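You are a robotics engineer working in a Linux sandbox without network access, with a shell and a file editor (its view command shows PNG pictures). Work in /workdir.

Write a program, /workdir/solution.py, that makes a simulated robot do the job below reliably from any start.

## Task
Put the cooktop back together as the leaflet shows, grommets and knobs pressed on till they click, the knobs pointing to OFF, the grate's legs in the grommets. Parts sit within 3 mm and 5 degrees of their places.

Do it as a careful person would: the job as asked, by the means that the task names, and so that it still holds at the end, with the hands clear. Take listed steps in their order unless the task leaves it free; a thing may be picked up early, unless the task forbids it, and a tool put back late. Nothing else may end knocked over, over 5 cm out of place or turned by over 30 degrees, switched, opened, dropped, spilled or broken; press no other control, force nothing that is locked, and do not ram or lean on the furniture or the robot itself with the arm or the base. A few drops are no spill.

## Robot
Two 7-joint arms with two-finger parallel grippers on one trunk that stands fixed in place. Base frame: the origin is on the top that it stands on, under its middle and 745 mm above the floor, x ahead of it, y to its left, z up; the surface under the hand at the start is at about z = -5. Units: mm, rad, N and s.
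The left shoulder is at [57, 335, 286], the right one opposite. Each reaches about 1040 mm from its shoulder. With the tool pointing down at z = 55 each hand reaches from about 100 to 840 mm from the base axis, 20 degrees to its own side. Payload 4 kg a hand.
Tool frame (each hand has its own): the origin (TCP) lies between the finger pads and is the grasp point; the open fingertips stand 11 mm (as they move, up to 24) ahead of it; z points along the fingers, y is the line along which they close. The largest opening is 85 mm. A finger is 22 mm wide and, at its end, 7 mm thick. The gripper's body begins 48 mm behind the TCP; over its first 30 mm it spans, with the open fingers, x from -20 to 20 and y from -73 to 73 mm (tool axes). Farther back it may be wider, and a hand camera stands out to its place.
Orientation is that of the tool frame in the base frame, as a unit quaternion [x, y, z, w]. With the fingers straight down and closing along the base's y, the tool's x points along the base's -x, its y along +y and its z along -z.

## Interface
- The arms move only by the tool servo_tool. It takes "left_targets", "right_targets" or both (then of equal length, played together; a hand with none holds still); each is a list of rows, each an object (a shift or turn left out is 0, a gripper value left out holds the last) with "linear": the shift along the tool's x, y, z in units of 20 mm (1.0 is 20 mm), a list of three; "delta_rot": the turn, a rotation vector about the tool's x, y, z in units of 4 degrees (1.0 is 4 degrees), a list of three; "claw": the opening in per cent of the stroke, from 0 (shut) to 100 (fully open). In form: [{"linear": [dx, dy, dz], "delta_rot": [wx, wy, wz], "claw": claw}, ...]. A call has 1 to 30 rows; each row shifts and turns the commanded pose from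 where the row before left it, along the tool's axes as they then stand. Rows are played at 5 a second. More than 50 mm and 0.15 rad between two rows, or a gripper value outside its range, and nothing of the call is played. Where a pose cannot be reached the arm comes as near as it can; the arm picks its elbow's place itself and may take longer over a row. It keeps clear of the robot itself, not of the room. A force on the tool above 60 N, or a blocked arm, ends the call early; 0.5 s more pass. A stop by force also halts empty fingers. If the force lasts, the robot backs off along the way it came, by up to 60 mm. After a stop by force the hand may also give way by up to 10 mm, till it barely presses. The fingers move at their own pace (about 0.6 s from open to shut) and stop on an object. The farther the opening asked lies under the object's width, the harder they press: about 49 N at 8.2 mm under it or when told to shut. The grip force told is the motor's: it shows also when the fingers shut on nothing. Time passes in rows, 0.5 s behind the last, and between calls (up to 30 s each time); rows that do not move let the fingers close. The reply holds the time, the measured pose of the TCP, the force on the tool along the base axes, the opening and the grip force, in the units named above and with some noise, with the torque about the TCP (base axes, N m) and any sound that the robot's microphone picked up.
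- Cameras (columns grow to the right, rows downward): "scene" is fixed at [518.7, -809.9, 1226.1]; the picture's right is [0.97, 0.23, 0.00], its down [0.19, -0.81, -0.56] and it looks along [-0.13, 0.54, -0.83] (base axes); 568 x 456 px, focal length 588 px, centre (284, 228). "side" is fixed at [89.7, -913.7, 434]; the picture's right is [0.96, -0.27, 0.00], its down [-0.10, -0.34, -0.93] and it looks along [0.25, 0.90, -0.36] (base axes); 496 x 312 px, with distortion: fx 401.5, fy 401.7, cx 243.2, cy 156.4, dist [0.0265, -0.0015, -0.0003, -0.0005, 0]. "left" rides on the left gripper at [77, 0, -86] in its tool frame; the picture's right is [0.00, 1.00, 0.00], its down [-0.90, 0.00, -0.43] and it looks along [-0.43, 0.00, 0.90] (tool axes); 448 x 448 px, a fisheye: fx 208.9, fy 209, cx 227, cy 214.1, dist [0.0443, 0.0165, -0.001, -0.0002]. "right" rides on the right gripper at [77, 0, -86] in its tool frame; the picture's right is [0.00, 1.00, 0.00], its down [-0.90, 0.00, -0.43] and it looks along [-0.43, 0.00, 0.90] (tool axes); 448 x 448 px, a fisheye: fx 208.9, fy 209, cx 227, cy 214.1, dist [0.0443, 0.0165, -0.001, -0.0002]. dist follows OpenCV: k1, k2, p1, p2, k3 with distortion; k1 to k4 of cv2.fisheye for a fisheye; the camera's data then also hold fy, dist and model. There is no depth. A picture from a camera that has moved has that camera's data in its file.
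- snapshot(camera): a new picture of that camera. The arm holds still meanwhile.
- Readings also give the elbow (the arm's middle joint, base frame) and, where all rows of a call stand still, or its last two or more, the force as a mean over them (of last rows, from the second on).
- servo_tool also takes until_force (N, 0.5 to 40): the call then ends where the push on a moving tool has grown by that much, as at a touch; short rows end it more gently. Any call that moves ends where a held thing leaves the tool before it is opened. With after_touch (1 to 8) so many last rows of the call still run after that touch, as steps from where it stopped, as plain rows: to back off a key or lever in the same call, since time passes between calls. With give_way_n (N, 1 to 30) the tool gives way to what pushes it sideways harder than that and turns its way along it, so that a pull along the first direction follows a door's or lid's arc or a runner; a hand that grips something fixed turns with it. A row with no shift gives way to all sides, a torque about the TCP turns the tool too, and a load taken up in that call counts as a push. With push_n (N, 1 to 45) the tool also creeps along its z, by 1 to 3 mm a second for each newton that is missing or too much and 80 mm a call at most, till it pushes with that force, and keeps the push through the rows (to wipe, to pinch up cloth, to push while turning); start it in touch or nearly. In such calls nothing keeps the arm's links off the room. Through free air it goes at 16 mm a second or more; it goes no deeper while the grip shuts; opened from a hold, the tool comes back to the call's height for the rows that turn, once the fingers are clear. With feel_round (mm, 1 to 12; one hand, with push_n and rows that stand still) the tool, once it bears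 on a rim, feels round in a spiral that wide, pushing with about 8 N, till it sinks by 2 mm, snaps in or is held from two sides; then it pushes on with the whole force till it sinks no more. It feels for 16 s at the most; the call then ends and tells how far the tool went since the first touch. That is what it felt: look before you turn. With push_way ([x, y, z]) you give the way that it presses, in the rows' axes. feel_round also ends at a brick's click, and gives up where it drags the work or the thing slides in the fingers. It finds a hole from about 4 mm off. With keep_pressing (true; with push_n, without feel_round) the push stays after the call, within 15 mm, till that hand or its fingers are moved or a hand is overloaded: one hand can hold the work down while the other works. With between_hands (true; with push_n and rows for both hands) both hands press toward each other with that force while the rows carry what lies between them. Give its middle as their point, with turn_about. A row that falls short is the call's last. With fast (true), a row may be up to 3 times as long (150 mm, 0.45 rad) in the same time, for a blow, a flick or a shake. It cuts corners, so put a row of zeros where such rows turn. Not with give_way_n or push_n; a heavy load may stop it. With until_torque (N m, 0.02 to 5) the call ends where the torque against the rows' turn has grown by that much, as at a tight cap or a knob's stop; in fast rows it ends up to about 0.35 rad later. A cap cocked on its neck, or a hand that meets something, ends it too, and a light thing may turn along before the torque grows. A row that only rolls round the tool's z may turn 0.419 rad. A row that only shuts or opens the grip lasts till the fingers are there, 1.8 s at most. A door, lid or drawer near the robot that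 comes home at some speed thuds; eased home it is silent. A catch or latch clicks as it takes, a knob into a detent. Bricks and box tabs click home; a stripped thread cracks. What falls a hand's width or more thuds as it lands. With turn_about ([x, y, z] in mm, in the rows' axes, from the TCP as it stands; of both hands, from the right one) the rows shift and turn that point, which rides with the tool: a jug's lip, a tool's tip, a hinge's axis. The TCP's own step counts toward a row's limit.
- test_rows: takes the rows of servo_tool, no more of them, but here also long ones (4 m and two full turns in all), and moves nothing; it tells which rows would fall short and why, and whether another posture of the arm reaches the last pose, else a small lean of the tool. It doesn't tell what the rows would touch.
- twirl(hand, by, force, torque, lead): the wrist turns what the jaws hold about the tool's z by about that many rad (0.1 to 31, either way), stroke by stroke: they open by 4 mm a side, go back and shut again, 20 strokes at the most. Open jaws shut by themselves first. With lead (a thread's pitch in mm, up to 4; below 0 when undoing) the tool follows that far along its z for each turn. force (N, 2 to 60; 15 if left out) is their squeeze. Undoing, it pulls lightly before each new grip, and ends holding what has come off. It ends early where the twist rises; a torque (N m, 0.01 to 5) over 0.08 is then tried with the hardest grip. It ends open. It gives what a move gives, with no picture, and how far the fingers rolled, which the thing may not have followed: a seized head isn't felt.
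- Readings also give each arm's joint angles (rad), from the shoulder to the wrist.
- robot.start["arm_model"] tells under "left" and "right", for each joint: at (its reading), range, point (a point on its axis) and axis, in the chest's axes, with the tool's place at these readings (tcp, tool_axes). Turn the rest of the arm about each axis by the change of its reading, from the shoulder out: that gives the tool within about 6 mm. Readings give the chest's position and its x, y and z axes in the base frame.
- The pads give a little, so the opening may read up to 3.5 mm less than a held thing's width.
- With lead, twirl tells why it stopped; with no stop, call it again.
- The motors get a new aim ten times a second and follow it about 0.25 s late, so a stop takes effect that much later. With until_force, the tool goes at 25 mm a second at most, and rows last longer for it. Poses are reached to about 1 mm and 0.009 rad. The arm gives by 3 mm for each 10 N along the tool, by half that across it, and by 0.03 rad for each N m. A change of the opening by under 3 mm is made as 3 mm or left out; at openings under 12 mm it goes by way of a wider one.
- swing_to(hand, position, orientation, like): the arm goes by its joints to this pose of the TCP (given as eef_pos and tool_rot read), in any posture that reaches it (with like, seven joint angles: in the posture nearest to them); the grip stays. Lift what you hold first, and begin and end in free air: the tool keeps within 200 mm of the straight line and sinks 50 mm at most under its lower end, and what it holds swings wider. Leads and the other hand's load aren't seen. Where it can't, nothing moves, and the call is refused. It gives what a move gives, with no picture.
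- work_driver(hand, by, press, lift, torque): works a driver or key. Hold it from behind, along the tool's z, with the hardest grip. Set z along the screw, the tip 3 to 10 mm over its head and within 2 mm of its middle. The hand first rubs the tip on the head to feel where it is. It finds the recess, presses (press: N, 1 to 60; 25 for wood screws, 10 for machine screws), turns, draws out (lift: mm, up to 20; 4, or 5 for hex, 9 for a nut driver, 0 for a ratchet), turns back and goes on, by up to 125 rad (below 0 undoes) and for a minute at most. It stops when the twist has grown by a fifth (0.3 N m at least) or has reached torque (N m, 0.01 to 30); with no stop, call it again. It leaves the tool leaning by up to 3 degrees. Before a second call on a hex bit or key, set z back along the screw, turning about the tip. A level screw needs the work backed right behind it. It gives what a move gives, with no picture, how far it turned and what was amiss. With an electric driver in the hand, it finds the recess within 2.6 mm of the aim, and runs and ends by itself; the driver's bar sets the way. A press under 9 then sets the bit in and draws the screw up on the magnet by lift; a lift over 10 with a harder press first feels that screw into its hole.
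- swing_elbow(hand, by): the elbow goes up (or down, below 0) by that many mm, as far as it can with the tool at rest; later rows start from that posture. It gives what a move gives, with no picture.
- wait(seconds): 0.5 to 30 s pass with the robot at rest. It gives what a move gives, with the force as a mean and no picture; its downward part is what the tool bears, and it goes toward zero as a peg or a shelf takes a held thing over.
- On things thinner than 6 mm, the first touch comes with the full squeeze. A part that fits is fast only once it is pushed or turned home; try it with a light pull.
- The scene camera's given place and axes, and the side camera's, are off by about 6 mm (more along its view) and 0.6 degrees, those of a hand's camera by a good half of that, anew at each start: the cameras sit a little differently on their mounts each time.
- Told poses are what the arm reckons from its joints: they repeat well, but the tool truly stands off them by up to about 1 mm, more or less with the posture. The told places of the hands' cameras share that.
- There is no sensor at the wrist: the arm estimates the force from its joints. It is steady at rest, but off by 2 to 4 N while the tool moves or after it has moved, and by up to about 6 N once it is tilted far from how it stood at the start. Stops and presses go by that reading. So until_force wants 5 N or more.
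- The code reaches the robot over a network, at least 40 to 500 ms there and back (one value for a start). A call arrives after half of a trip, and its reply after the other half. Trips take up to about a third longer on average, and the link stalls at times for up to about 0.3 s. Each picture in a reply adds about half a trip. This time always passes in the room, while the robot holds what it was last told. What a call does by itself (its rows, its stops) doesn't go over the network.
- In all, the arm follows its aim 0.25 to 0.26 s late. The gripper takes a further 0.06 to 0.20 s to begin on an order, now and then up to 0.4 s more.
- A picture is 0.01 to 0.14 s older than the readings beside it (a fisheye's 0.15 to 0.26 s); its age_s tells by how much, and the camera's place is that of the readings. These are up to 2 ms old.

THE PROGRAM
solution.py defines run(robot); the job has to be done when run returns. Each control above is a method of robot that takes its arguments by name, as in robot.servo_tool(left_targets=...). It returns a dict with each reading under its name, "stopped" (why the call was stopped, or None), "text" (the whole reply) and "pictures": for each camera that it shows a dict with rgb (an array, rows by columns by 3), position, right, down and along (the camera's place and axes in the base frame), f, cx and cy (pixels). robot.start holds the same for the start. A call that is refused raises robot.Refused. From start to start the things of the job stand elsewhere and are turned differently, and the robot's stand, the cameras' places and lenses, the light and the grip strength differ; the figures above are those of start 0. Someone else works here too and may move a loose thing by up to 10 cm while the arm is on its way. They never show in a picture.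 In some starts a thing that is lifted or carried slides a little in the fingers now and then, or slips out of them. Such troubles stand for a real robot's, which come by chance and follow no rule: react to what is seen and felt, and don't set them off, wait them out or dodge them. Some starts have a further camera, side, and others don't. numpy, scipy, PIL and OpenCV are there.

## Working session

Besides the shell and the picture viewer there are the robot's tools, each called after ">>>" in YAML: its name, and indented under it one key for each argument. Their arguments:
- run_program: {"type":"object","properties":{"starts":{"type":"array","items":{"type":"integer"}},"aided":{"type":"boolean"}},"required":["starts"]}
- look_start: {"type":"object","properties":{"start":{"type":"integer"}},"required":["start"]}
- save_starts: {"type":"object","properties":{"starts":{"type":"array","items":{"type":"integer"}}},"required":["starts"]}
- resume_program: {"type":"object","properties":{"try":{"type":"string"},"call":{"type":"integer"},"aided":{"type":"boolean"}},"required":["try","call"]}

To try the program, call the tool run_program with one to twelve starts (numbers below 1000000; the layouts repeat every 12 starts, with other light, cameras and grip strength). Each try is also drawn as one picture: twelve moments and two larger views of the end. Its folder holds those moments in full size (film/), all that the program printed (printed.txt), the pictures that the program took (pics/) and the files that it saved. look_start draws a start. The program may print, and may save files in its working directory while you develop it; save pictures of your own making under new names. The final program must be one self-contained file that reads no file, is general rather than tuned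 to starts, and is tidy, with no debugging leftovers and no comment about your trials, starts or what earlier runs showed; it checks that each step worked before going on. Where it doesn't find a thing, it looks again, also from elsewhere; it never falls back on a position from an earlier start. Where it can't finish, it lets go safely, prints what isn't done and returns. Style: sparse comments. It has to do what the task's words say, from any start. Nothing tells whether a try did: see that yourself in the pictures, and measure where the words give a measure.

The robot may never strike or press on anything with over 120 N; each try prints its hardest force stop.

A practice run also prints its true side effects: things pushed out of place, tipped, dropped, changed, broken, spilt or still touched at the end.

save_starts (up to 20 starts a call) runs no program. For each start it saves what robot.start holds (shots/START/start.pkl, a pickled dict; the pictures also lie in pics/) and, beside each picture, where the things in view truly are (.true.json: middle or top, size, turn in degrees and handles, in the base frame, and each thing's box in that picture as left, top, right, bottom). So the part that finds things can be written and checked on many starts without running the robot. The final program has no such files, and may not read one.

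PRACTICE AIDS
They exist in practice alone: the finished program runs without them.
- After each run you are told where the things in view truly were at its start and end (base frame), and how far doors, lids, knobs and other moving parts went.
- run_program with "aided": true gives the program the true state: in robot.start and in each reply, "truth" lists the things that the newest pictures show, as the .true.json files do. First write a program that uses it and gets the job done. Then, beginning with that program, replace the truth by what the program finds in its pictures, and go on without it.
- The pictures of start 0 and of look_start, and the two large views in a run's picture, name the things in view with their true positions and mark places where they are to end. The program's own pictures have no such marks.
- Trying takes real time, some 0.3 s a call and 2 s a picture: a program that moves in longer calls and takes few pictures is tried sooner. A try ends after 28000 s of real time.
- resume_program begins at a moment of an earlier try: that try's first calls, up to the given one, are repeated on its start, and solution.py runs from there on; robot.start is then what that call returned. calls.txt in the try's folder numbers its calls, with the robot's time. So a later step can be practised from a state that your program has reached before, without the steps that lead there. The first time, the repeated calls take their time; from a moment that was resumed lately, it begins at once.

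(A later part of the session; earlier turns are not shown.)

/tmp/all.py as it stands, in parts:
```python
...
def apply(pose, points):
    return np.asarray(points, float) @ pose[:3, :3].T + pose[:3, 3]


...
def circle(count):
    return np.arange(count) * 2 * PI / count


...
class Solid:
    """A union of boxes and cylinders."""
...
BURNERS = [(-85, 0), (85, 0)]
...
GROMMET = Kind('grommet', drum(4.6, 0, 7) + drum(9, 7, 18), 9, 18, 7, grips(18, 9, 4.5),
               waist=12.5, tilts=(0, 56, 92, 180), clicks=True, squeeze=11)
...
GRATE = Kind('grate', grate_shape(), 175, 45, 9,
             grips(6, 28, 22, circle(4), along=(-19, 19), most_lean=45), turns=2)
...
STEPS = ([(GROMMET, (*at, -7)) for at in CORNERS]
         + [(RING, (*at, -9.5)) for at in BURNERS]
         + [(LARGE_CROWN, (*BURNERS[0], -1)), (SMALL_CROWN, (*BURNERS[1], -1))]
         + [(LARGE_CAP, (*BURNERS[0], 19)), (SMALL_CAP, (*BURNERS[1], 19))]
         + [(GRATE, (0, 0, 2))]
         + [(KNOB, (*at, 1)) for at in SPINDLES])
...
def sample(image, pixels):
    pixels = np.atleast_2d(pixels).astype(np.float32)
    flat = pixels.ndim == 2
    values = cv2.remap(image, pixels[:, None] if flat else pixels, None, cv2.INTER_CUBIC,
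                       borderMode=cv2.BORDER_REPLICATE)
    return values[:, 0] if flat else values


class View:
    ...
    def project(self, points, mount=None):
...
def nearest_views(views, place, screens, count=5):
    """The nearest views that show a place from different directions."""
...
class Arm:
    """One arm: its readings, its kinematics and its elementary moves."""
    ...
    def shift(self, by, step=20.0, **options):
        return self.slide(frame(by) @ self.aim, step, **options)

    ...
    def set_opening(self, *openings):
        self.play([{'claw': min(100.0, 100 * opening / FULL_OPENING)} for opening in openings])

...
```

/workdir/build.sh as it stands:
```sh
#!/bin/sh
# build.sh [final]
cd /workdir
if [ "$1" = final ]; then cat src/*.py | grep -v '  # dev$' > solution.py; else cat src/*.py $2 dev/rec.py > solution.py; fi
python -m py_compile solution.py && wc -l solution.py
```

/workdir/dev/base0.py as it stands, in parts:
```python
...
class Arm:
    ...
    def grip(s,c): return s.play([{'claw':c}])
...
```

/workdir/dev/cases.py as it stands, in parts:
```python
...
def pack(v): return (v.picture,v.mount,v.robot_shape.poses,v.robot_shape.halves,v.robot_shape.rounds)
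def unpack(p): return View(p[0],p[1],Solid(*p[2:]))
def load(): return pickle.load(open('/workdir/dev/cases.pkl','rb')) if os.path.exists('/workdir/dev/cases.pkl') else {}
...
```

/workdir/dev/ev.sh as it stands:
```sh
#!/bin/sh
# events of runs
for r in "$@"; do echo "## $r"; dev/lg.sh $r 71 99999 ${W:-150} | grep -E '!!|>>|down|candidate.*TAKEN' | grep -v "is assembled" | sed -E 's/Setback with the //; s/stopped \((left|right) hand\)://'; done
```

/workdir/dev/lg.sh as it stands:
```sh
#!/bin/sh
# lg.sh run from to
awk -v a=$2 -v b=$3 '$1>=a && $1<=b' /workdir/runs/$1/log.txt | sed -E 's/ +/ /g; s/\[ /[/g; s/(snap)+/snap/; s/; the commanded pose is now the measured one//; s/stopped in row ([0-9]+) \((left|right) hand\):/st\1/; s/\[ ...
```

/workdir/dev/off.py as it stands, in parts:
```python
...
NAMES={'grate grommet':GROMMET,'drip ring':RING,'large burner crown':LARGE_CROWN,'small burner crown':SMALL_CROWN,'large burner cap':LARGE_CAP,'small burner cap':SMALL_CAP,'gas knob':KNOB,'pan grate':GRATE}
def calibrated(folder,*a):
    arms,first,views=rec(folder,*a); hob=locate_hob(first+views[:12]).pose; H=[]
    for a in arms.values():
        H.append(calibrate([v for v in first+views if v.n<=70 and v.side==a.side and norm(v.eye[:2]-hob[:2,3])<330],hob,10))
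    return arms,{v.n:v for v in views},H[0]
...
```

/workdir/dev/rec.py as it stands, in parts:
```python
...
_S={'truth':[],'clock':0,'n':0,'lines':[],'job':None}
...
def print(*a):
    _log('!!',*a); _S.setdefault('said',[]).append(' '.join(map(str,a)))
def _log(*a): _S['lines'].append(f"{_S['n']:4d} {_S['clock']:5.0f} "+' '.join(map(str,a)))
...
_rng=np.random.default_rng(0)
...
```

```bash
cd /workdir; cat > dev/seat.py <<'EOF'

_centre=Arm.centre_on
def _drop(self,goal,point,tol):
    q=_S.get('plan');k=q.part.kind
    if tol<.5 and _S.get('faults',[]).count(k)<1 and _rng.random()<(.35 if k is GROMMET else .6):
        _S['faults']=_S.get('faults',[])+[k];d=np.r_[_rng.normal(0,_rng.choice([.7,3]),2),_rng.uniform(-4,15)];_log('>> DROP',k.name,d)
        self.shift(d);self.set_opening(q.grip.width+10);self.shift(15*Z);self.set_opening(k.squeeze);return
    _centre(self,goal,point,tol)
Arm.centre_on=_drop
EOF
./build.sh dev dev/seat.py; rm -f runs/026_start8[0237]/rec.pkl
```

```text
1828 solution.py
```

>>> run_program:
  starts: [88,89,90,91,92,93,94,95]
  aided: true

```text
start 88: the program ran to its end; ended at 8331 s after 3461 calls; force stops 0; side effects: none; picture: runs/027_start88/film.png
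truly, at the start (base frame, mm): cooktop middle [344.0, 133.0, 21.0], turned -100.0 degrees; drip ring middle [137.0, -165.0, 2.0], turned -92.0 degrees; large burner crown middle [257.0, -231.0, 5.0], turned 122.0 degrees; large burner cap middle [114.0, 45.0, -1.0], turned 35.0 degrees; drip ring middle [477.0, -300.0, 2.0], turned 42.0 degrees; small burner crown middle [572.0, -161.0, 5.0], turned 165.0 degrees; small burner cap middle [280.0, -105.0, -1.0], turned 54.0 degrees; pan grate middle [537.0, 625.0, 15.0], turned -148.0 degrees; gas knob middle [134.0, 183.0, 6.0], turned -37.0 degrees; gas knob middle [266.0, 428.0, 6.0], turned 127.0 degrees; grate grommet middle [499.0, 355.0, 1.0], turned 58.0 degrees; grate grommet middle [312.0, 541.0, 1.0], turned -41.0 degrees; grate grommet middle [607.0, 417.0, 1.0], turned -142.0 degrees; grate grommet middle [395.0, 352.0, 1.0], turned 97.0 degrees; grommet block middle [470.0, 400.0, -1.0], turned -95.0 degrees; leaflet middle [640.0, 139.0, 125.0], turned -95.0 degrees
truly, at the end (base frame, mm): cooktop middle [344.0, 133.0, 21.0], turned -100.0 degrees; drip ring middle [383.0, 213.0, 38.0], turned -49.0 degrees; large burner crown middle [383.0, 212.0, 49.0], turned 110.0 degrees; large burner cap middle [383.0, 213.0, 63.0], turned 53.0 degrees; drip ring middle [352.0, 45.0, 38.0], turned 73.0 degrees; small burner crown middle [354.0, 45.0, 49.0], turned 127.0 degrees; small burner cap middle [227.0, -343.0, -1.0], turned 179.0 degrees; pan grate middle [537.0, 625.0, 15.0], turned -148.0 degrees; gas knob middle [134.0, 183.0, 6.0], turned -37.0 degrees; gas knob middle [266.0, 428.0, 6.0], turned 127.0 degrees; grate grommet middle [412.0, -37.0, 40.0], turned -19.0 degrees; grate grommet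 middle [468.0, 268.0, 40.0], turned -107.0 degrees; grate grommet middle [325.0, 294.0, 40.0], turned -169.0 degrees; grate grommet middle [269.0, -11.0, 40.0], turned -1.0 degrees
[('small cap', [227.0, -343.0, -1.0], 0), ('grate', [537.0, 625.0, 15.0], 0)]
28 setbacks; Stopped: the small cap could not be mounted. Not mounted: small cap, g cpu 4735 real 13371

start 89: the program ran to its end; ended at 2444 s after 1181 calls; force stops 0; side effects: none; picture: runs/027_start89/film.png
truly, at the start (base frame, mm): cooktop middle [311.0, 10.0, 28.0], turned -94.0 degrees; drip ring middle [203.0, -406.0, 9.0], turned -105.0 degrees; large burner crown middle [106.0, -122.0, 12.0], turned 72.0 degrees; large burner cap middle [184.0, -280.0, 6.0], turned 114.0 degrees; drip ring middle [397.0, -292.0, 9.0], turned 95.0 degrees; small burner crown middle [390.0, -414.0, 12.0], turned 92.0 degrees; small burner cap middle [528.0, -304.0, 6.0], turned -1.0 degrees; pan grate middle [385.0, 476.0, 21.0], turned -35.0 degrees; gas knob middle [86.0, 25.0, 12.0], turned 35.0 degrees; gas knob middle [166.0, 210.0, 12.0], turned -95.0 degrees; grate grommet middle [474.0, 226.0, 8.0], turned 180.0 degrees; grate grommet middle [99.0, 174.0, 8.0], turned 22.0 degrees; grate grommet middle [285.0, 281.0, 8.0], turned 21.0 degrees; grate grommet middle [470.0, 93.0, 8.0], turned -95.0 degrees; leaflet middle [598.0, -44.0, 132.0], turned -92.0 degrees; grommet block middle [335.0, 258.0, 5.0], turned -70.0 degrees
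truly, at the end (base frame, mm): cooktop middle [311.0, 10.0, 28.0], turned -94.0 degrees; drip ring middle [330.0, -76.0, 45.0], turned 12.0 degrees; large burner crown middle [341.0, 93.0, 56.0], turned 105.0 degrees; large burner cap middle [341.0, 93.0, 70.0], turned -128.0 degrees; drip ring middle [341.0, 94.0, 45.0], turned 153.0 degrees; small burner crown middle [331.0, -77.0, 56.0], turned 148.0 degrees; small burner cap middle [330.0, -76.0, 70.0], turned -23.0 degrees; pan grate middle [335.0, 8.0, 69.0], turned -94.0 degrees; gas knob middle [217.0, -69.0, 58.0], turned -94.0 degrees; gas knob middle [228.0, 100.0, 58.0], turned -94.0 degrees; grate grommet middle [418.0, 158.0, 46.0], turned 169.0 degrees; grate grommet middle [273.0, 168.0, 46.0], turned 77.0 degrees; grate grommet middle [253.0, -142.0, 46.0], turned -131.0 degrees; grate grommet middle [398.0, -151.0, 46.0], turned -38.0 degrees
ALL SEATED
7 setbacks; The cooktop is assembled. cpu 689 real 3442

start 90: the program ran to its end; ended at 7531 s after 2567 calls; force stops 0; side effects: none; picture: runs/027_start90/film.png
truly, at the start (base frame, mm): cooktop middle [250.0, 18.0, 20.0], turned -3.0 degrees; drip ring middle [300.0, -356.0, 1.0], turned -84.0 degrees; large burner crown middle [134.0, -210.0, 4.0], turned 76.0 degrees; large burner cap middle [297.0, -197.0, -2.0], turned -108.0 degrees; drip ring middle [458.0, -373.0, 1.0], turned 47.0 degrees; small burner crown middle [488.0, -185.0, 4.0], turned 42.0 degrees; small burner cap middle [607.0, -212.0, -2.0], turned -111.0 degrees; pan grate middle [446.0, 546.0, 13.0], turned -5.0 degrees; gas knob middle [213.0, 355.0, 4.0], turned 149.0 degrees; gas knob middle [290.0, 240.0, 4.0], turned -127.0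 degrees; grate grommet middle [237.0, 217.0, 0.0], turned -35.0 degrees; grate grommet middle [445.0, 207.0, 0.0], turned -63.0 degrees; grate grommet middle [634.0, 370.0, 0.0], turned -105.0 degrees; grate grommet middle [376.0, 250.0, 0.0], turned -147.0 degrees; leaflet middle [621.0, 72.0, 123.0], turned -91.0 degrees; grommet block middle [453.0, 314.0, -3.0], turned -91.0 degrees
truly, at the end (base frame, mm): cooktop middle [250.0, 18.0, 20.0], turned -3.0 degrees; drip ring middle [167.0, 48.0, 37.0], turned -48.0 degrees; large burner crown middle [167.0, 49.0, 48.0], turned 71.0 degrees; large burner cap middle [297.0, -197.0, -2.0], turned -108.0 degrees; drip ring middle [338.0, 39.0, 37.0], turned 45.0 degrees; small burner crown middle [336.0, 38.0, 48.0], turned 44.0 degrees; small burner cap middle [607.0, -212.0, -2.0], turned -111.0 degrees; pan grate middle [446.0, 546.0, 13.0], turned -5.0 degrees; gas knob middle [213.0, 355.0, 4.0], turned 149.0 degrees; gas knob middle [290.0, 240.0, 4.0], turned -127.0 degrees; grate grommet middle [411.0, 107.0, 38.0], turned -60.0 degrees; grate grommet middle [101.0, 125.0, 38.0], turned -99.0 degrees; grate grommet middle [93.0, -20.0, 38.0], turned 110.0 degrees; grate grommet middle [402.0, -38.0, 38.0], turned -175.0 degrees
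[('large cap', [297.0, -197.0, -2.0], 0), ('small cap', [607.0, -212.0, -2.0], 0)]
19 setbacks; Stopped: the small crown could not be mounted. Not mounted: small crow cpu 6490 real 15059

start 91: the program ran to its end; ended at 2282 s after 1051 calls; force stops 0; side effects: none; picture: runs/027_start91/film.png
truly, at the start (base frame, mm): cooktop middle [343.0, 169.0, 27.0], turned -96.0 degrees; drip ring middle [207.0, -182.0, 8.0], turned 36.0 degrees; large burner crown middle [300.0, -64.0, 11.0], turned 92.0 degrees; large burner cap middle [39.0, 130.0, 5.0], turned -119.0 degrees; drip ring middle [364.0, -239.0, 8.0], turned -17.0 degrees; small burner crown middle [395.0, -80.0, 11.0], turned 149.0 degrees; small burner cap middle [514.0, -148.0, 5.0], turned 153.0 degrees; pan grate middle [575.0, 552.0, 21.0], turned 177.0 degrees; gas knob middle [163.0, 113.0, 12.0], turned 96.0 degrees; gas knob middle [194.0, 358.0, 12.0], turned 24.0 degrees; grate grommet middle [259.0, 521.0, 7.0], turned 17.0 degrees; grate grommet middle [251.0, 601.0, 7.0], turned -135.0 degrees; grate grommet middle [508.0, 433.0, 7.0], turned 83.0 degrees; grate grommet middle [494.0, 215.0, 7.0], turned 22.0 degrees; leaflet middle [625.0, 124.0, 131.0], turned -100.0 degrees; grommet block middle [473.0, 394.0, 5.0], turned -96.0 degrees
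truly, at the end (base frame, mm): cooktop middle [343.0, 169.0, 27.0], turned -96.0 degrees; drip ring middle [377.0, 251.0, 44.0], turned 104.0 degrees; large burner crown middle [377.0, 251.0, 55.0], turned 134.0 degrees; large burner cap middle [377.0, 251.0, 69.0], turned -39.0 degrees; drip ring middle [359.0, 81.0, 44.0], turned 2.0 degrees; small burner crown middle [358.0, 81.0, 55.0], turned 158.0 degrees; small burner cap middle [358.0, 82.0, 69.0], turned -108.0 degrees; pan grate middle [368.0, 166.0, 68.0], turned 84.0 degrees; gas knob middle [265.0, 263.0, 58.0], turned -96.0 degrees; gas knob middle [246.0, 94.0, 58.0], turned -96.0 degrees; grate grommet middle [313.0, 328.0, 45.0], turned -42.0 degrees; grate grommet middle [457.0, 312.0, 45.0], turned 166.0 degrees; grate grommet middle [278.0, 20.0, 45.0], turned 24.0 degrees; grate grommet middle [423.0, 4.0, 45.0], turned 1.0 degrees
ALL SEATED
7 setbacks; The cooktop is assembled. cpu 507 real 2964

start 92: the program ran to its end; ended at 8160 s after 3092 calls; force stops 0; side effects: none; picture: runs/027_start92/film.png
truly, at the start (base frame, mm): cooktop middle [337.0, -38.0, 25.0], turned -79.0 degrees; drip ring middle [220.0, -395.0, 6.0], turned 28.0 degrees; large burner crown middle [358.0, -383.0, 9.0], turned 6.0 degrees; large burner cap middle [157.0, -158.0, 3.0], turned 133.0 degrees; drip ring middle [516.0, -442.0, 6.0], turned 10.0 degrees; small burner crown middle [422.0, -296.0, 9.0], turned 14.0 degrees; small burner cap middle [507.0, -278.0, 3.0], turned -36.0 degrees; pan grate middle [397.0, 437.0, 19.0], turned -174.0 degrees; gas knob middle [126.0, -66.0, 10.0], turned 170.0 degrees; gas knob middle [185.0, 206.0, 10.0], turned -116.0 degrees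; grate grommet middle [262.0, 233.0, 5.0], turned -85.0 degrees; grate grommet middle [148.0, 289.0, 5.0], turned -97.0 degrees; grate grommet middle [457.0, 255.0, 11.0], turned -100.0 degrees; grate grommet middle [427.0, 194.0, 5.0], turned 96.0 degrees; leaflet middle [588.0, 7.0, 129.0], turned -84.0 degrees; grommet block middle [435.0, 259.0, 3.0], turned -100.0 degrees
truly, at the end (base frame, mm): cooktop middle [337.0, -38.0, 25.0], turned -79.0 degrees; drip ring middle [377.0, -116.0, 42.0], turned 60.0 degrees; large burner crown middle [521.0, 63.0, 23.0], turned 78.0 degrees; large burner cap middle [157.0, -158.0, 3.0], turned 133.0 degrees; drip ring middle [345.0, 51.0, 42.0], turned 80.0 degrees; small burner crown middle [422.0, -296.0, 9.0], turned 14.0 degrees; small burner cap middle [507.0, -278.0, 3.0], turned -36.0 degrees; pan grate middle [397.0, 437.0, 19.0], turned -174.0 degrees; gas knob middle [126.0, -66.0, 10.0], turned 170.0 degrees; gas knob middle [185.0, 206.0, 10.0], turned -116.0 degrees; grate grommet middle [403.0, 133.0, 43.0], turned -102.0 degrees; grate grommet middle [260.0, 105.0, 43.0], turned -28.0 degrees; grate grommet middle [463.0, -171.0, 43.0], turned -155.0 degrees; grate grommet middle [320.0, -199.0, 43.0], turned 38.0 degrees
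[('large crown', [521.0, 63.0, 23.0], 90), ('small crown', [422.0, -296.0, 9.0], 0)]
20 setbacks; Stopped: the large crown could not be mounted. Not mounted: large crow cpu 8174 real 17222

start 93: the program ran to its end; ended at 106 s after 72 calls; force stops 0; side effects: none; picture: runs/027_start93/film.png
truly, at the start (base frame, mm): cooktop middle [774.0, -311.0, -141.0], turned 91.0 degrees; drip ring middle [336.0, -279.0, -160.0], turned 69.0 degrees; large burner crown middle [475.0, -188.0, -157.0], turned -102.0 degrees; large burner cap middle [562.0, -448.0, -163.0], turned -52.0 degrees; drip ring middle [424.0, -565.0, -160.0], turned -130.0 degrees; small burner crown middle [570.0, -332.0, -157.0], turned 90.0 degrees; small burner cap middle [473.0, -386.0, -163.0], turned 158.0 degrees; pan grate middle [1209.0, -294.0, -148.0], turned 80.0 degrees; gas knob middle [931.0, -405.0, -157.0], turned 72.0 degrees; gas knob middle [943.0, -285.0, -157.0], turned -129.0 degrees; grate grommet middle [977.0, -494.0, -161.0], turned 81.0 degrees; grate grommet middle [860.0, -527.0, -161.0], turned 175.0 degrees; grate grommet middle [937.0, -542.0, -161.0], turned -176.0 degrees; grate grommet middle [939.0, -463.0, -161.0], turned -17.0 degrees; leaflet middle [774.0, -678.0, -38.0], turned 179.0 degrees
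truly, at the end (base frame, mm): cooktop middle [774.0, -311.0, -141.0], turned 91.0 degrees; drip ring middle [336.0, -279.0, -160.0], turned 69.0 degrees; large burner crown middle [475.0, -188.0, -157.0], turned -102.0 degrees; large burner cap middle [562.0, -448.0, -163.0], turned -52.0 degrees; drip ring middle [424.0, -565.0, -160.0], turned -130.0 degrees; small burner crown middle [570.0, -332.0, -157.0], turned 90.0 degrees; small burner cap middle [473.0, -386.0, -163.0], turned 158.0 degrees; pan grate middle [1209.0, -294.0, -148.0], turned 80.0 degrees; gas knob middle [931.0, -405.0, -157.0], turned 72.0 degrees; gas knob middle [943.0, -285.0, -157.0], turned -129.0 degrees; grate grommet middle [977.0, -494.0, -161.0], turned 81.0 degrees; grate grommet middle [860.0, -527.0, -161.0], turned 175.0 degrees; grate grommet middle [937.0, -542.0, -161.0], turned -176.0 degrees; grate grommet middle [939.0, -463.0, -161.0], turned -17.0 degrees
0 setbacks; Stopped: the cooktop and its leaflet were not found within reach. Not  cpu 4 real 73

start 94: the program ran to its end; ended at 6597 s after 2473 calls; force stops 0; side effects: none; picture: runs/027_start94/film.png
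truly, at the start (base frame, mm): cooktop middle [325.0, 117.0, 25.0], turned -87.0 degrees; drip ring middle [218.0, -311.0, 6.0], turned -140.0 degrees; large burner crown middle [110.0, -56.0, 9.0], turned 10.0 degrees; large burner cap middle [401.0, -105.0, 3.0], turned -85.0 degrees; drip ring middle [493.0, -331.0, 6.0], turned 53.0 degrees; small burner crown middle [562.0, -152.0, 9.0], turned 52.0 degrees; small burner cap middle [367.0, -224.0, 3.0], turned -152.0 degrees; pan grate middle [317.0, 591.0, 18.0], turned 82.0 degrees; gas knob middle [602.0, 394.0, 9.0], turned -58.0 degrees; gas knob middle [144.0, 115.0, 9.0], turned 18.0 degrees; grate grommet middle [269.0, 386.0, 5.0], turned 53.0 degrees; grate grommet middle [476.0, 199.0, 5.0], turned 143.0 degrees; grate grommet middle [274.0, 335.0, 5.0], turned -68.0 degrees; grate grommet middle [527.0, 418.0, 5.0], turned 142.0 degrees; grommet block middle [420.0, 360.0, 2.0], turned -87.0 degrees; leaflet middle [610.0, 123.0, 128.0], turned -86.0 degrees
truly, at the end (base frame, mm): cooktop middle [325.0, 117.0, 25.0], turned -87.0 degrees; drip ring middle [346.0, 204.0, 42.0], turned -45.0 degrees; large burner crown middle [346.0, 204.0, 53.0], turned -45.0 degrees; large burner cap middle [401.0, -105.0, 3.0], turned -85.0 degrees; drip ring middle [354.0, 34.0, 42.0], turned 96.0 degrees; small burner crown middle [562.0, -152.0, 9.0], turned 52.0 degrees; small burner cap middle [367.0, -224.0, 3.0], turned -152.0 degrees; pan grate middle [317.0, 591.0, 18.0], turned 82.0 degrees; gas knob middle [602.0, 394.0, 9.0], turned -58.0 degrees; gas knob middle [144.0, 115.0, 9.0], turned 18.0 degrees; grate grommet middle [429.0, -33.0, 43.0], turned -64.0 degrees; grate grommet middle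 [416.0, 276.0, 43.0], turned -142.0 degrees; grate grommet middle [271.0, 270.0, 43.0], turned -174.0 degrees; grate grommet middle [285.0, -40.0, 43.0], turned 160.0 degrees
[('small crown', [562.0, -152.0, 9.0], 0), ('large cap', [401.0, -105.0, 3.0], 0)]
20 setbacks; Stopped: the large crown could not be mounted. Not mounted: large crow cpu 5893 real 13907

start 95: the program ran to its end; ended at 3347 s after 1466 calls; force stops 0; side effects: none; picture: runs/027_start95/film.png
truly, at the start (base frame, mm): cooktop middle [352.0, 74.0, 20.0], turned -87.0 degrees; drip ring middle [225.0, -341.0, 1.0], turned -88.0 degrees; large burner crown middle [113.0, -209.0, 4.0], turned 8.0 degrees; large burner cap middle [175.0, -74.0, -2.0], turned -160.0 degrees; drip ring middle [393.0, -268.0, 1.0], turned -130.0 degrees; small burner crown middle [536.0, -213.0, 4.0], turned -171.0 degrees; small burner cap middle [600.0, -241.0, -2.0], turned 89.0 degrees; pan grate middle [445.0, 524.0, 14.0], turned -70.0 degrees; gas knob middle [125.0, 101.0, 5.0], turned -10.0 degrees; gas knob middle [130.0, 40.0, 5.0], turned -51.0 degrees; grate grommet middle [60.0, 200.0, 0.0], turned -118.0 degrees; grate grommet middle [241.0, 290.0, 0.0], turned -180.0 degrees; grate grommet middle [222.0, 363.0, 0.0], turned -22.0 degrees; grate grommet middle [614.0, 351.0, 0.0], turned 119.0 degrees; grommet block middle [430.0, 302.0, -2.0], turned -86.0 degrees; leaflet middle [596.0, 59.0, 124.0], turned -86.0 degrees
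truly, at the end (base frame, mm): cooktop middle [352.0, 74.0, 20.0], turned -87.0 degrees; drip ring middle [381.0, -11.0, 37.0], turned -25.0 degrees; large burner crown middle [372.0, 160.0, 48.0], turned 55.0 degrees; large burner cap middle [371.0, 159.0, 62.0], turned 137.0 degrees; drip ring middle [372.0, 159.0, 37.0], turned -33.0 degrees; small burner crown middle [382.0, -10.0, 48.0], turned 16.0 degrees; small burner cap middle [381.0, -10.0, 62.0], turned 130.0 degrees; pan grate middle [377.0, 75.0, 61.0], turned -87.0 degrees; gas knob middle [269.0, -16.0, 51.0], turned -87.0 degrees; gas knob middle [259.0, 154.0, 51.0], turned -87.0 degrees; grate grommet middle [313.0, -84.0, 38.0], turned -54.0 degrees; grate grommet middle [458.0, -76.0, 38.0], turned -113.0 degrees; grate grommet middle [296.0, 226.0, 38.0], turned -74.0 degrees; grate grommet middle [441.0, 234.0, 38.0], turned 114.0 degrees
ALL SEATED
9 setbacks; The cooktop is assembled. cpu 1019 real 4653
```

```bash
cd /workdir; ls -la runs/027*/rec.pkl; for i in 88 90; do W=110 dev/ev.sh 027_start$i | grep -vE "^ ?(6|7)[0-9] |slipped out|Looking from" | uniq -f2 -c | cut -c5- | head -48; done
```

```text
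-rw-r--r-- 1 agent agent 589698088 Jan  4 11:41 runs/027_start88/rec.pkl
-rw-r--r-- 1 agent agent 154722154 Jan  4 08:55 runs/027_start89/rec.pkl
-rw-r--r-- 1 agent agent 447116126 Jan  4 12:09 runs/027_start90/rec.pkl
-rw-r--r-- 1 agent agent 140781385 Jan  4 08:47 runs/027_start91/rec.pkl
-rw-r--r-- 1 agent agent 533299433 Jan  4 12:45 runs/027_start92/rec.pkl
-rw-r--r-- 1 agent agent  15795908 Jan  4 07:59 runs/027_start93/rec.pkl
-rw-r--r-- 1 agent agent 428952193 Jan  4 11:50 runs/027_start94/rec.pkl
-rw-r--r-- 1 agent agent 209932959 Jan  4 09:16 runs/027_start95/rec.pkl
  1 ## 027_start88
  1  90 182 >> DROP grommet [0.1 -1.3 -1.2]
  1  113 208 candidate grommet [468.3 272.6 49.3] tilt 159 0.89 TAKEN
  1  131 248 down w 16.7 g 29.2 F[-0.2 -1.3 2.4] st16 true[5.6 -0. 5. ] tilt 125/56
  1  145 263 candidate grommet [255.1 644.8 1.6] tilt 92 0.88 TAKEN
  1  295 490 >> DROP drip ring [3.4 -0.6 4.8]
  6  351 566 !! drip ring: it did not lie as expected.
  1  584 899 >> DROP large crown [4.1 1.2 11.2]
  1  738 1305 down w 53.7 g 49.6 F[-0.7 -1.2 4.5] st19 true[10.1 0.1 2.5] tilt 141/34
  1  752 1321 candidate large crown [258.1 586.5 5.5] tilt 180 0.68 TAKEN
  1  767 1358 !! Setting the large crown down on the spot: the left arm refused a swing: it found no way there; no
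  1  768 1365 down w 53.9 g 49.9 F[0.6 -0.7 3.6] st30 true[0.5 -0.4 0.7] tilt 180/180
  1  782 1384 candidate large crown [258.2 586.6 5.5] tilt 180 0.71 TAKEN
  1  802 1435 down w 53.7 g 50.9 F[1.1 -1.2 5.7] true[-0.4 -0. 0.1] tilt 90/90
  1  817 1453 candidate large crown [287.5 471. 19. ] tilt 90 0.66 TAKEN
  1  896 1570 >> DROP large cap [3.3 2.1 -1.4]
  1 1170 2253 !! large cap: it did not lie as expected.
  1 1190 2320 down w 58.1 g 50.8 F[0.4 -1.5 1.6] true[4.7 -0.7 3.5] tilt 103/70
  1 1208 2351 candidate large cap [532.8 -280.1 -1. ] tilt 180 0.93 TAKEN
  1 1224 2382 >> swing_to None  the held thing left the tool
  1 1224 2382 !! Setting the large cap down on the spot: the right arm stopped on its way:  t
  1 1225 2386 down w 0.0 g 40.4 F[1.8 -1.3 -0.5] true[23.4 -12.7 32.2] tilt 180/110
  1 1240 2406 candidate large cap [573.8 -156. -1. ] tilt 180 0.94 TAKEN
  1 1256 2434 !! Setting the large cap down on the spot: the right arm refused a swing: it found no way there; not
  1 1257 2440 down w 57.6 g 50.1 F[2.4 -0.4 0.2] true[-0.5 -0.4 -0. ] tilt 180/180
  1 1272 2458 candidate large cap [573.3 -155.1 -1. ] tilt 180 0.93 TAKEN
  1 1293 2500 down w 56.8 g 49.8 F[1. 0.1 1.9] stopped in row 18 (right hand) true[-5. -0.2 3.2] tilt 72/69
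  1 1311 2526 candidate large cap [260. 554.2 -0.5] tilt 0 0.97 TAKEN
  1 1360 2586 >> DROP small cap [-0.2 0.2 2.9]
  1 1633 3303 !! small cap: it did not lie as expected.
  1 1649 3353 !! Setting the small cap down on the spot: the left arm refused a swing: it found no way there; noth
  1 1650 3357 down w 44.0 g 51.1 F[0. 0.8 0.5] st16 true[5.7 -0.6 4.3] tilt 0/173
  1 1789 3722 !! Setting the small cap down on the spot: the left arm refused a swing: it found no way there; noth
  1 1790 3726 down w 43.6 g 50.5 F[-1.1 0.1 1.2] st16 true[5.5 -0.1 4.7] tilt 0/172
  1 2012 4337 !! small cap: none was found.
  1 2253 5000 !! small cap: it did not lie as expected.
  5 2351 5274 !! small cap: none was found.
  1 3073 7253 !! small cap: a small cap was no longer in its place.
  1 3089 7299 !! Setting the small cap down on the spot: the left arm refused a swing: it found no way there; noth
  1 3090 7303 down w 44.0 g 51.1 F[-0.8 0.1 1.2] st16 true[4.7 -0.2 5.4] tilt 0/171
  1 3421 8250 !! small cap: a small cap was no longer in its place.
  1 3443 8297 down w 44.0 g 50.1 F[-1.7 2.7 2.1] true[4.2 -0.6 3.9] tilt 101/71
  1 3458 8324 candidate small cap [227.2 -342.4 -0.5] tilt 0 0.98 TAKEN
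  1 3458 8324 !! Stopped: the small cap could not be mounted. Not mounted: small cap, grate, knob, knob.
  1 ## 027_start90
  1  82 196 >> servo_tool None st4 the held thing left the tool
  1  158 358 down w 13.6 g 13.5 F[-2.1 -1.5 2.9] snap true[0.3 0.3 1. ] tilt 0/0
  1  174 385 candidate grommet [376.2 250.3 0.1] tilt 0 0.91 TAKEN
  1  186 402 !! grommet: the fingers did not close on it.
  1  197 424 >> servo_tool None st4 the held thing left the tool
  1  238 495 candidate grommet [342.9 178.7 -0. ] tilt 180 0.93 TAKEN
  1  239 499 !! grommet: a grommet was no longer in its place.
  1  256 546 down w 17.6 g 50.8 F[2.3 -1.5 3.6] snap st18 true[-0.5 -0.3 0.3] tilt 92/92
  1  270 566 candidate grommet [420.6 420.4 0.5] tilt 95 0.90 TAKEN
  1  286 601 down w 13.6 g 12.8 F[2.5 -0.6 2.1] snap st18 true[4.9 -0.2 5.1] tilt 135/56
  1  300 622 candidate grommet [492.2 435.1 -0. ] tilt 180 0.93 TAKEN
  1  320 674 down w 17.6 g 50.4 F[3.1 -0.8 3.2] snap st19 true[-0.1 0.1 0.2] tilt 92/92
  1  335 696 candidate grommet [302.3 374.8 -0.4] tilt 53 0.91 TAKEN
  1  391 797 >> DROP drip ring [0. -0.3 13. ]
  1  496 984 >> DROP large crown [-0.7 0.1 -3. ]
  1  519 1018 candidate large crown [167.7 48.2 48.1] tilt 0 0.66 TAKEN
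  1  565 1122 >> DROP small crown [-2.6 1.5 -2.2]
  1  834 1947 !! small crown: the fingers did not close on it.
  2  931 2257 !! small crown: none was found.
  1 1258 3299 !! small crown: it did not lie as expected.
  3 1354 3606 !! small crown: none was found.
  1 1754 4876 !! small crown: the hands cannot get at it.
  5 1849 5181 !! small crown: none was found.
  1 2564 7493 !! small crown: a small crown was no longer in its place.
  1 2564 7493 !! Stopped: the small crown could not be mounted. Not mounted: small crown, large cap, small cap, gr
```

```bash
cd /workdir; for i in 89 91 92 94 95; do W=100 dev/ev.sh 027_start$i | grep -vE "^ ?(6|7)[0-9] |slipped out|Looking from|none was found" | uniq -f2 -c | cut -c5- | head -19; done; grep -h "band" runs/027*/log.txt | awk '{print substr($4,7,5)}' | tr '\n' ' '; echo; dev/lg.sh 027_start88 295 400 120; echo; grep -h "held thing left" runs/0{1[2-9],2}*/log.txt | grep '>>' | awk '{print $4}' | sort | uniq -c
```

```text
  1 ## 027_start89
  1  124 259 >> DROP grommet [-2. -2.6 3.9]
  1  147 292 candidate grommet [394.9 -153.7 53.4] tilt 0 0.93 TAKEN
  1  229 442 down w 14.0 g 10.4 F[1.8 -0.7 1.2] snap true[-0.6 1.7 -0.1] tilt 55/56
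  1  247 476 candidate grommet [265.2 342.6 7.5] tilt 53 0.92 TAKEN
  1  309 574 >> DROP drip ring [-0.4 -0.9 6.1]
  1  410 737 >> DROP large crown [0.2 2.2 3.4]
  1  433 770 candidate large crown [340.7 93.4 56.4] tilt 1 0.63 TAKEN
  1  512 932 >> DROP large cap [0.1 0. 13.3]
  1  667 1365 down w 57.6 g 37.3 F[-1.5 -3.9 5.4] true[0.9 -0.2 7.1] tilt 102/70
  1  686 1401 candidate large cap [489.1 -443.3 5.9] tilt 180 0.85 TAKEN
  1  704 1447 down w 57.2 g 37.7 F[-2. -4.5 2.2] true[-0.6 -0.1 1.2] tilt 70/70
  1  720 1475 candidate large cap [256. -425.6 6.4] tilt 0 0.93 TAKEN
  1  769 1558 >> DROP small cap [3.7 -2.3 14.3]
  1  923 1986 down w 43.9 g 38.0 F[-0.7 -2.6 4.7] st18 true[5.6 -0.5 2.8] tilt 104/71
  1  942 2024 candidate small cap [312.1 -506.9 6.4] tilt 0 0.93 TAKEN
  1  991 2112 >> DROP grate [1.6 9. 12.8]
  1 1014 2144 candidate grate [336.8 18.2 78.3] tilt 0 0.73 TAKEN
  1 1061 2226 >> DROP knob [-2.7 -3.7 -2.8]
  1 ## 027_start91
  1  89 219 >> DROP grommet [0.3 0.2 11.5]
  1  112 255 candidate grommet [456.6 312.6 52.8] tilt 180 0.92 TAKEN
  1  131 303 down w 16.3 g 29.9 F[-1.1 2.2 7.7] true[3.6 0.2 6.6] tilt 88/92
  1  148 336 candidate grommet [538.7 -308.9 7.7] tilt 90 0.86 TAKEN
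  1  325 662 >> DROP drip ring [3.1 1.2 -1.7]
  1  452 891 >> DROP large cap [-2.9 -1.7 13.5]
  1  544 1105 candidate large cap [377.3 251.8 76.6] tilt 172 0.62 TAKEN
  1  693 1539 !! large cap: it did not lie as expected.
  1  713 1624 down w 57.3 g 50.3 F[-1.3 0.6 -0.4] true[2.5 -0.3 5. ] tilt 102/70
  1  729 1650 candidate large cap [271.3 642.5 5.3] tilt 180 0.89 TAKEN
  1  750 1699 down w 57.0 g 50.5 F[0. -0.8 0.8] true[-0.5 -0.3 -0.3] tilt 70/70
  1  769 1735 candidate large cap [338.2 -236.3 5.8] tilt 0 0.97 TAKEN
  1  844 1875 >> DROP grate [0.6 -1.6 -1.7]
  1  867 1910 candidate grate [367.7 166.7 68.8] tilt 0 0.71 TAKEN
  1  943 2068 >> DROP knob [-1.1 -4.5 4.6]
  1  966 2105 candidate knob [240.7 82.7 64.7] tilt 38 0.87 TAKEN
  1  987 2153 down w 12.2 g 51.3 F[-0.4 1.4 0.3] stopped in row 16 (right hand) true[0.2 -0.4 -0.7] tilt
  1 1004 2183 candidate knob [239.6 83.8 64.9] tilt 38 0.87 TAKEN
  1 ## 027_start92
  1  92 182 >> DROP grommet [1.3 -0.7 7.2]
  1  115 210 candidate grommet [402.8 132.8 51.8] tilt 179 0.90 TAKEN
  1  136 263 down w 16.3 g 25.9 F[-1.5 2.7 -0.6] st19 true[3.9 -0.7 7.3] tilt 88/92
  1  153 289 candidate grommet [465.4 665.9 5.1] tilt 88 0.89 TAKEN
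  1  311 536 >> servo_tool None st5 the held thing left the tool
  1  333 569 candidate drip ring [219.3 -393. 6.1] tilt 0 0.94 TAKEN
  1  385 638 >> DROP drip ring [1. 0.6 2.9]
  2  422 688 >> servo_tool None st5 the held thing left the tool
  1  520 815 >> DROP large crown [5.9 2.4 11.6]
  1  673 1201 !! Setting the large crown down on the spot: the right arm refused a swing: it found no wa
  1  674 1207 down w 53.6 g 45.5 F[-1.5 2.1 -2.2] stopped in row 28 (right hand) true[11.3 -0.5 3.1] til
  1 1139 2539 !! large crown: a large crown was no longer in its place.
  1 1733 4216 candidate large crown [443.7 26.9 70.2] tilt 116 0.69 TAKEN
  1 1879 4631 !! large crown: it did not lie as expected.
  3 2117 5332 !! large crown: a large crown was no longer in its place.
  1 3089 8123 !! Stopped: the large crown could not be mounted. Not mounted: large crown, small crown, l
  1 ## 027_start94
  1  96 190 >> DROP grommet [0.5 -0.4 -1.3]
  1  119 219 candidate grommet [416.1 276.5 51.6] tilt 179 0.85 TAKEN
  1  137 267 down w 17.7 g 39.2 F[0. -0.5 0.4] st19 true[2.7 -0.5 6.9] tilt 90/92
  1  153 292 candidate grommet [539.2 668.2 5.3] tilt 92 0.88 TAKEN
  1  277 497 >> servo_tool None st5 the held thing left the tool
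  1  297 525 candidate grommet [529. 628.9 5.5] tilt 91 0.88 TAKEN
  1  314 561 down w 13.5 g 14.4 F[2.4 0.8 2.6] st16 true[-1.3 0.3 1.7] tilt 1/0
  1  329 580 candidate grommet [459.7 459.1 5.2] tilt 0 0.93 TAKEN
  1  379 655 >> DROP drip ring [0.1 0.7 12.8]
  2  434 734 !! drip ring: it did not lie as expected.
  1  546 907 candidate large crown [57.1 -95.1 9.2] tilt 0 0.68 TAKEN
  1  547 915 !! large crown: a large crown was no longer in its place.
  1  571 960 >> DROP large crown [-0.4 0.5 1.8]
  5  846 1717 !! large crown: it did not lie as expected.
  1 2470 6561 !! Stopped: the large crown could not be mounted. Not mounted: large crown, small crown, l
  1 ## 027_start95
  1  228 499 >> DROP drip ring [0.7 1.3 6.1]
  1  401 835 !! drip ring: it did not lie as expected.
  1  515 1037 >> DROP small crown [-0.4 1.7 -2.4]
  1  664 1481 down w 40.0 g 44.0 F[-0.9 2.2 3.7] st18 true[8.4 -0.3 9.1] tilt 119/60
  1  679 1506 candidate small crown [275.8 377.1 4.3] tilt 0 0.88 TAKEN
  1  729 1593 >> DROP large cap [-1.6 -1.2 2.6]
  1  863 1966 candidate large cap [374.2 159.8 68.5] tilt 172 0.64 TAKEN
  1  880 2037 down w 57.2 g 43.7 F[-1.5 3. 4.8] true[2.2 -1. 6.2] tilt 102/70
  1  895 2060 candidate large cap [244.1 437.1 -2.2] tilt 180 0.90 TAKEN
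  1  910 2093 !! Setting the large cap down on the spot: the left arm refused a swing: it found no way t
  1  911 2101 down w 57.2 g 43.6 F[0.2 1.5 1.1] st30 true[0.7 0.8 -0.4] tilt 180/180
  1  925 2129 candidate large cap [244.7 436.7 -2.2] tilt 180 0.86 TAKEN
  1  941 2163 !! Setting the large cap down on the spot: the left arm refused a swing: it found no way t
  1  942 2172 down w 57.2 g 43.4 F[1.7 1.9 0.9] st30 true[0.6 -0.2 -0.5] tilt 180/180
  1  957 2200 candidate large cap [245.1 436.2 -2.2] tilt 180 0.85 TAKEN
  1  974 2250 down w 57.2 g 43.5 F[0.7 3.4 0.2] true[0.3 -0.5 0. ] tilt 70/70
  1  988 2271 candidate large cap [268.5 405.4 -1.7] tilt 0 0.95 TAKEN
  1 1007 2314 down w 57.5 g 43.6 F[0. -1.4 -0.3] true[0.3 0.5 0.6] tilt 0/0
0.201 0.225 0.232 0.534 0.328 -0.08 0.639 0.507 0.198 -0.00 0.471 0.184 0.180 0.316 0.277 0.445 0.493 0.549 0.283 0.303 0.536 0.179 -0.00 0.133 -0.01 0.153 0.022 0.076 -0.25 0.113 0.004 0.052 0.424 0.115 
 295 490 >> DROP drip ring [3.4 -0.6 4.8]
 300 499 touch w 0.0 g 40.5 F[-0.1 -0.1 1. ] st22 h 8.6 true[-2.8 1.7 8.6] tilt 0/0
 303 503 recover w 0.0 g 40.7 F[-0.6 0.8 -1.4] place=[335.4 195.9 109.1]
 318 521 band value=0.20140616595745087
 318 521 !! Setback with the drip ring: it slipped out of the fingers.
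 318 521 ===== drip ring [383.3 212.3 38. ] left yaw 90 lean -0 -> yaw 95 lean 0 open 18.5 cost 1.1 
 322 530 confirm fit 0.50/0.91 [1.2 0.1 0. ]  true[0.5 0.6 0. ] tilt 0/0
 325 534 confirm fit 0.42/0.78 [0. -0.8 0. ]  true[0.5 1.5 0. ] tilt 0/0
 338 549 recover w 18.7 g 0.1 F[0.1 0.1 -0.6] place=[390.6 332.9 182.1]
 351 566 band value=0.225195974111557
 351 566 !! Setback with the drip ring: it did not lie as expected.
 351 566 ===== drip ring [383.3 212.3 38. ] left yaw 45 lean -0 -> yaw 50 lean 0 open 18.5 cost 1.5 
 355 578 confirm fit 0.53/0.92 [0.1 -0.1 0. ]  true[1.6 0.8 0. ] tilt 0/0
 358 582 confirm fit 0.42/0.79 [-0.8 0.1 0. ]  true[2.4 0.7 0. ] tilt 0/0
 370 595 recover w 18.7 g 0.1 F[0.9 -0.1 1.2] place=[372.3 342.1 168.1]
 383 610 band value=0.23260191082954407
 383 610 !! Setback with the drip ring: it did not lie as expected.
 383 610 ===== drip ring [383.3 212.3 38. ] left yaw 30 lean -0 -> yaw 35 lean 0 open 18.5 cost 1.5 
 388 624 confirm fit 0.58/0.91 [0.1 0.3 0. ]  true[1.6 0.4 0. ] tilt 0/0
 391 628 confirm fit 0.44/0.78 [-0.8 0.1 0. ]  true[2.4 0.3 0. ] tilt 0/0

     46 servo_tool
     16 swing_to
```

```bash
cd /workdir/dev; cat > seats.py <<'EOF'
from off import *
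from cases import pack,unpack
import os
# groups of 4 views over the hob, with truth
def make(r):
    arms,V,hob=calibrated(r,lambda n:n<1700);G=[];ns=sorted(V);i=0;seen=Counter()
    while i+4<=len(ns):
        vs=[V[n] for n in ns[i:i+4]];e=np.array([v.eye for v in vs])
        if ns[i]>75 and np.ptp(norm(e[:,:2]-e[:,:2].mean(0),axis=1))<25 and norm(e[0,:2]-e[:,:2].mean(0))>60 and e[:,2].max()<400 and norm(e.mean(0)[:2]-hob[:2,3])<150:
            T={}
            for v in vs:
                for t in v.truth:
                    if t['name'] in NAMES: T[t['name'],*np.round(np.array(t['centre'])/4)]=t
            key=tuple(sorted(k for k,t in T.items() if t['centre'][2]>28));seen[key]+=1
            if seen[key]<=3: G.append(dict(run=r,n=ns[i+3],hob=hob,views=[pack(v) for v in vs],truth=list(T.values())))
            i+=4
        else: i+=1
    return G
if __name__=='__main__':
    G=[]
    for r in [f'027_start{i}' for i in (88,89,90,91,92,94,95)]+[f'026_start{i}' for i in (81,84,85,86)]: G+=make(r)
    pickle.dump(G,open('/workdir/dev/seats.pkl','wb'));print(len(G))
EOF
time python seats.py; ls -la seats.pkl; cat > t12.py <<'EOF'
from off import *
from cases import unpack
G=pickle.load(open('seats.pkl','rb'))
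ar=np.c_[np.cos(circle(24)), np.sin(circle(24)), np.zeros(24)]
R={}
for g in G:
    vs=[unpack(p) for p in g['views']];hob=g['hob']
    for b,at in enumerate(BURNERS):
        w=apply(hob,(*at,0));V=nearest_views(vs,w,Solid())
        if len(V)<3: continue
        T=[t for t in g['truth'] if norm((w-t['centre'])[:2])<85 and NAMES[t['name']] not in(GRATE,GROMMET)]
        st=[any(NAMES[t['name']] is k and norm(apply(hob,np.add(p,k.height/2*Z))-t['centre'])<3.2 and t['tilt']<4 for t in T) for k,p in STEPS[4+b:10:2]]
        if any(NAMES[t['name']] is GRATE and t['centre'][2]>40 for t in g['truth']): continue
        state=sum(st) if sum(st)==len({t['name'] for t in T}) else 'x%d'%sum(st)
        s=lambda r,z:np.array([sample(v.tones['dark'],v.project(w+r*ar+z*Z))+.02 for v in V])
        med=lambda r,z,q=50:np.log(np.percentile(s(r,z),q,axis=1)).mean();rc=(27,20)[b]
        R.setdefault(state,[]).append([med(33,0,25)-med(48.5,0),med(35,0)-med(47,0),med(36,0,25)-med(47,0,75)+.0,med(37,-5)-med(47,0),med(rc-2,25,25)-med(rc+12,0),med(rc-2,25)-med(rc+12,0),med(rc-2,25,25)-med(rc+5,25,75)])
for k,v in sorted(R.items(),key=str): print(k,len(v));print(np.percentile(v,[0,10,50,90,100],axis=0))
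EOF
python t12.py
```

```text
149
-rw-r--r-- 1 agent agent 361805482 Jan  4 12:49 seats.pkl
x0 3
[[ 0.01  0.11 -0.3   0.11 -0.35 -0.06 -0.43]
 [ 0.01  0.12 -0.3   0.12 -0.34 -0.06 -0.42]
 [ 0.03  0.17 -0.28  0.15 -0.28 -0.05 -0.36]
 [ 0.34  0.34 -0.19  0.34 -0.21 -0.04 -0.33]
 [ 0.42  0.39 -0.17  0.39 -0.19 -0.04 -0.32]]
x1 8
[[ 0.21  0.48 -0.23  0.47 -0.53 -0.16 -0.71]
 [ 0.34  0.49 -0.17  0.48 -0.47 -0.05 -0.67]
 [ 0.42  0.56  0.07  0.59 -0.17  0.14 -0.48]
 [ 0.69  0.86  0.44  0.86 -0.    0.55 -0.32]
 [ 0.71  0.93  0.48  0.95  0.28  0.84 -0.29]]
x2 1
[[0.54 0.97 0.29 0.99 0.98 1.01 1.06]
 [0.54 0.97 0.29 0.99 0.98 1.01 1.06]
 [0.54 0.97 0.29 0.99 0.98 1.01 1.06]
 [0.54 0.97 0.29 0.99 0.98 1.01 1.06]
 [0.54 0.97 0.29 0.99 0.98 1.01 1.06]]
0 26
[[-0.08  0.1  -0.53  0.11 -0.55 -0.19 -0.97]
 [-0.01  0.12 -0.4   0.13 -0.47 -0.14 -0.78]
 [ 0.08  0.15 -0.23  0.16 -0.18 -0.03 -0.3 ]
 [ 0.11  0.18 -0.12  0.19 -0.12  0.02 -0.21]
 [ 0.13  0.19 -0.06  0.19 -0.09  0.04 -0.15]]
1 27
[[ 0.2   0.25 -0.13  0.24 -1.11 -0.38 -1.24]
 [ 0.29  0.4  -0.08  0.39 -0.42 -0.17 -0.51]
 [ 0.49  0.57  0.15  0.54 -0.15 -0.04 -0.28]
 [ 0.7   0.8   0.36  0.81 -0.11  0.04 -0.19]
 [ 0.81  0.84  0.43  0.86 -0.08  0.05 -0.17]]
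2 33
[[-0.16  0.02 -0.6   0.09  0.56  0.82  0.62]
 [ 0.14  0.39 -0.37  0.39  0.78  0.91  0.94]
 [ 0.56  0.68  0.12  0.71  1.05  1.1   1.11]
 [ 0.72  0.86  0.42  0.91  1.32  1.37  1.25]
 [ 0.83  1.01  0.55  1.09  1.41  1.47  1.47]]
3 29
[[-0.2   0.21 -0.52  0.28 -1.   -0.28 -0.92]
 [ 0.14  0.37 -0.19  0.39 -0.6  -0.14 -0.83]
 [ 0.36  0.64  0.05  0.64 -0.13 -0.01 -0.36]
 [ 0.64  0.81  0.4   0.83  0.15  0.21 -0.16]
 [ 0.77  0.96  0.53  0.98  0.27  0.43  0.13]]
real	0m31.389s
user	0m23.956s
sys	0m5.875s
```

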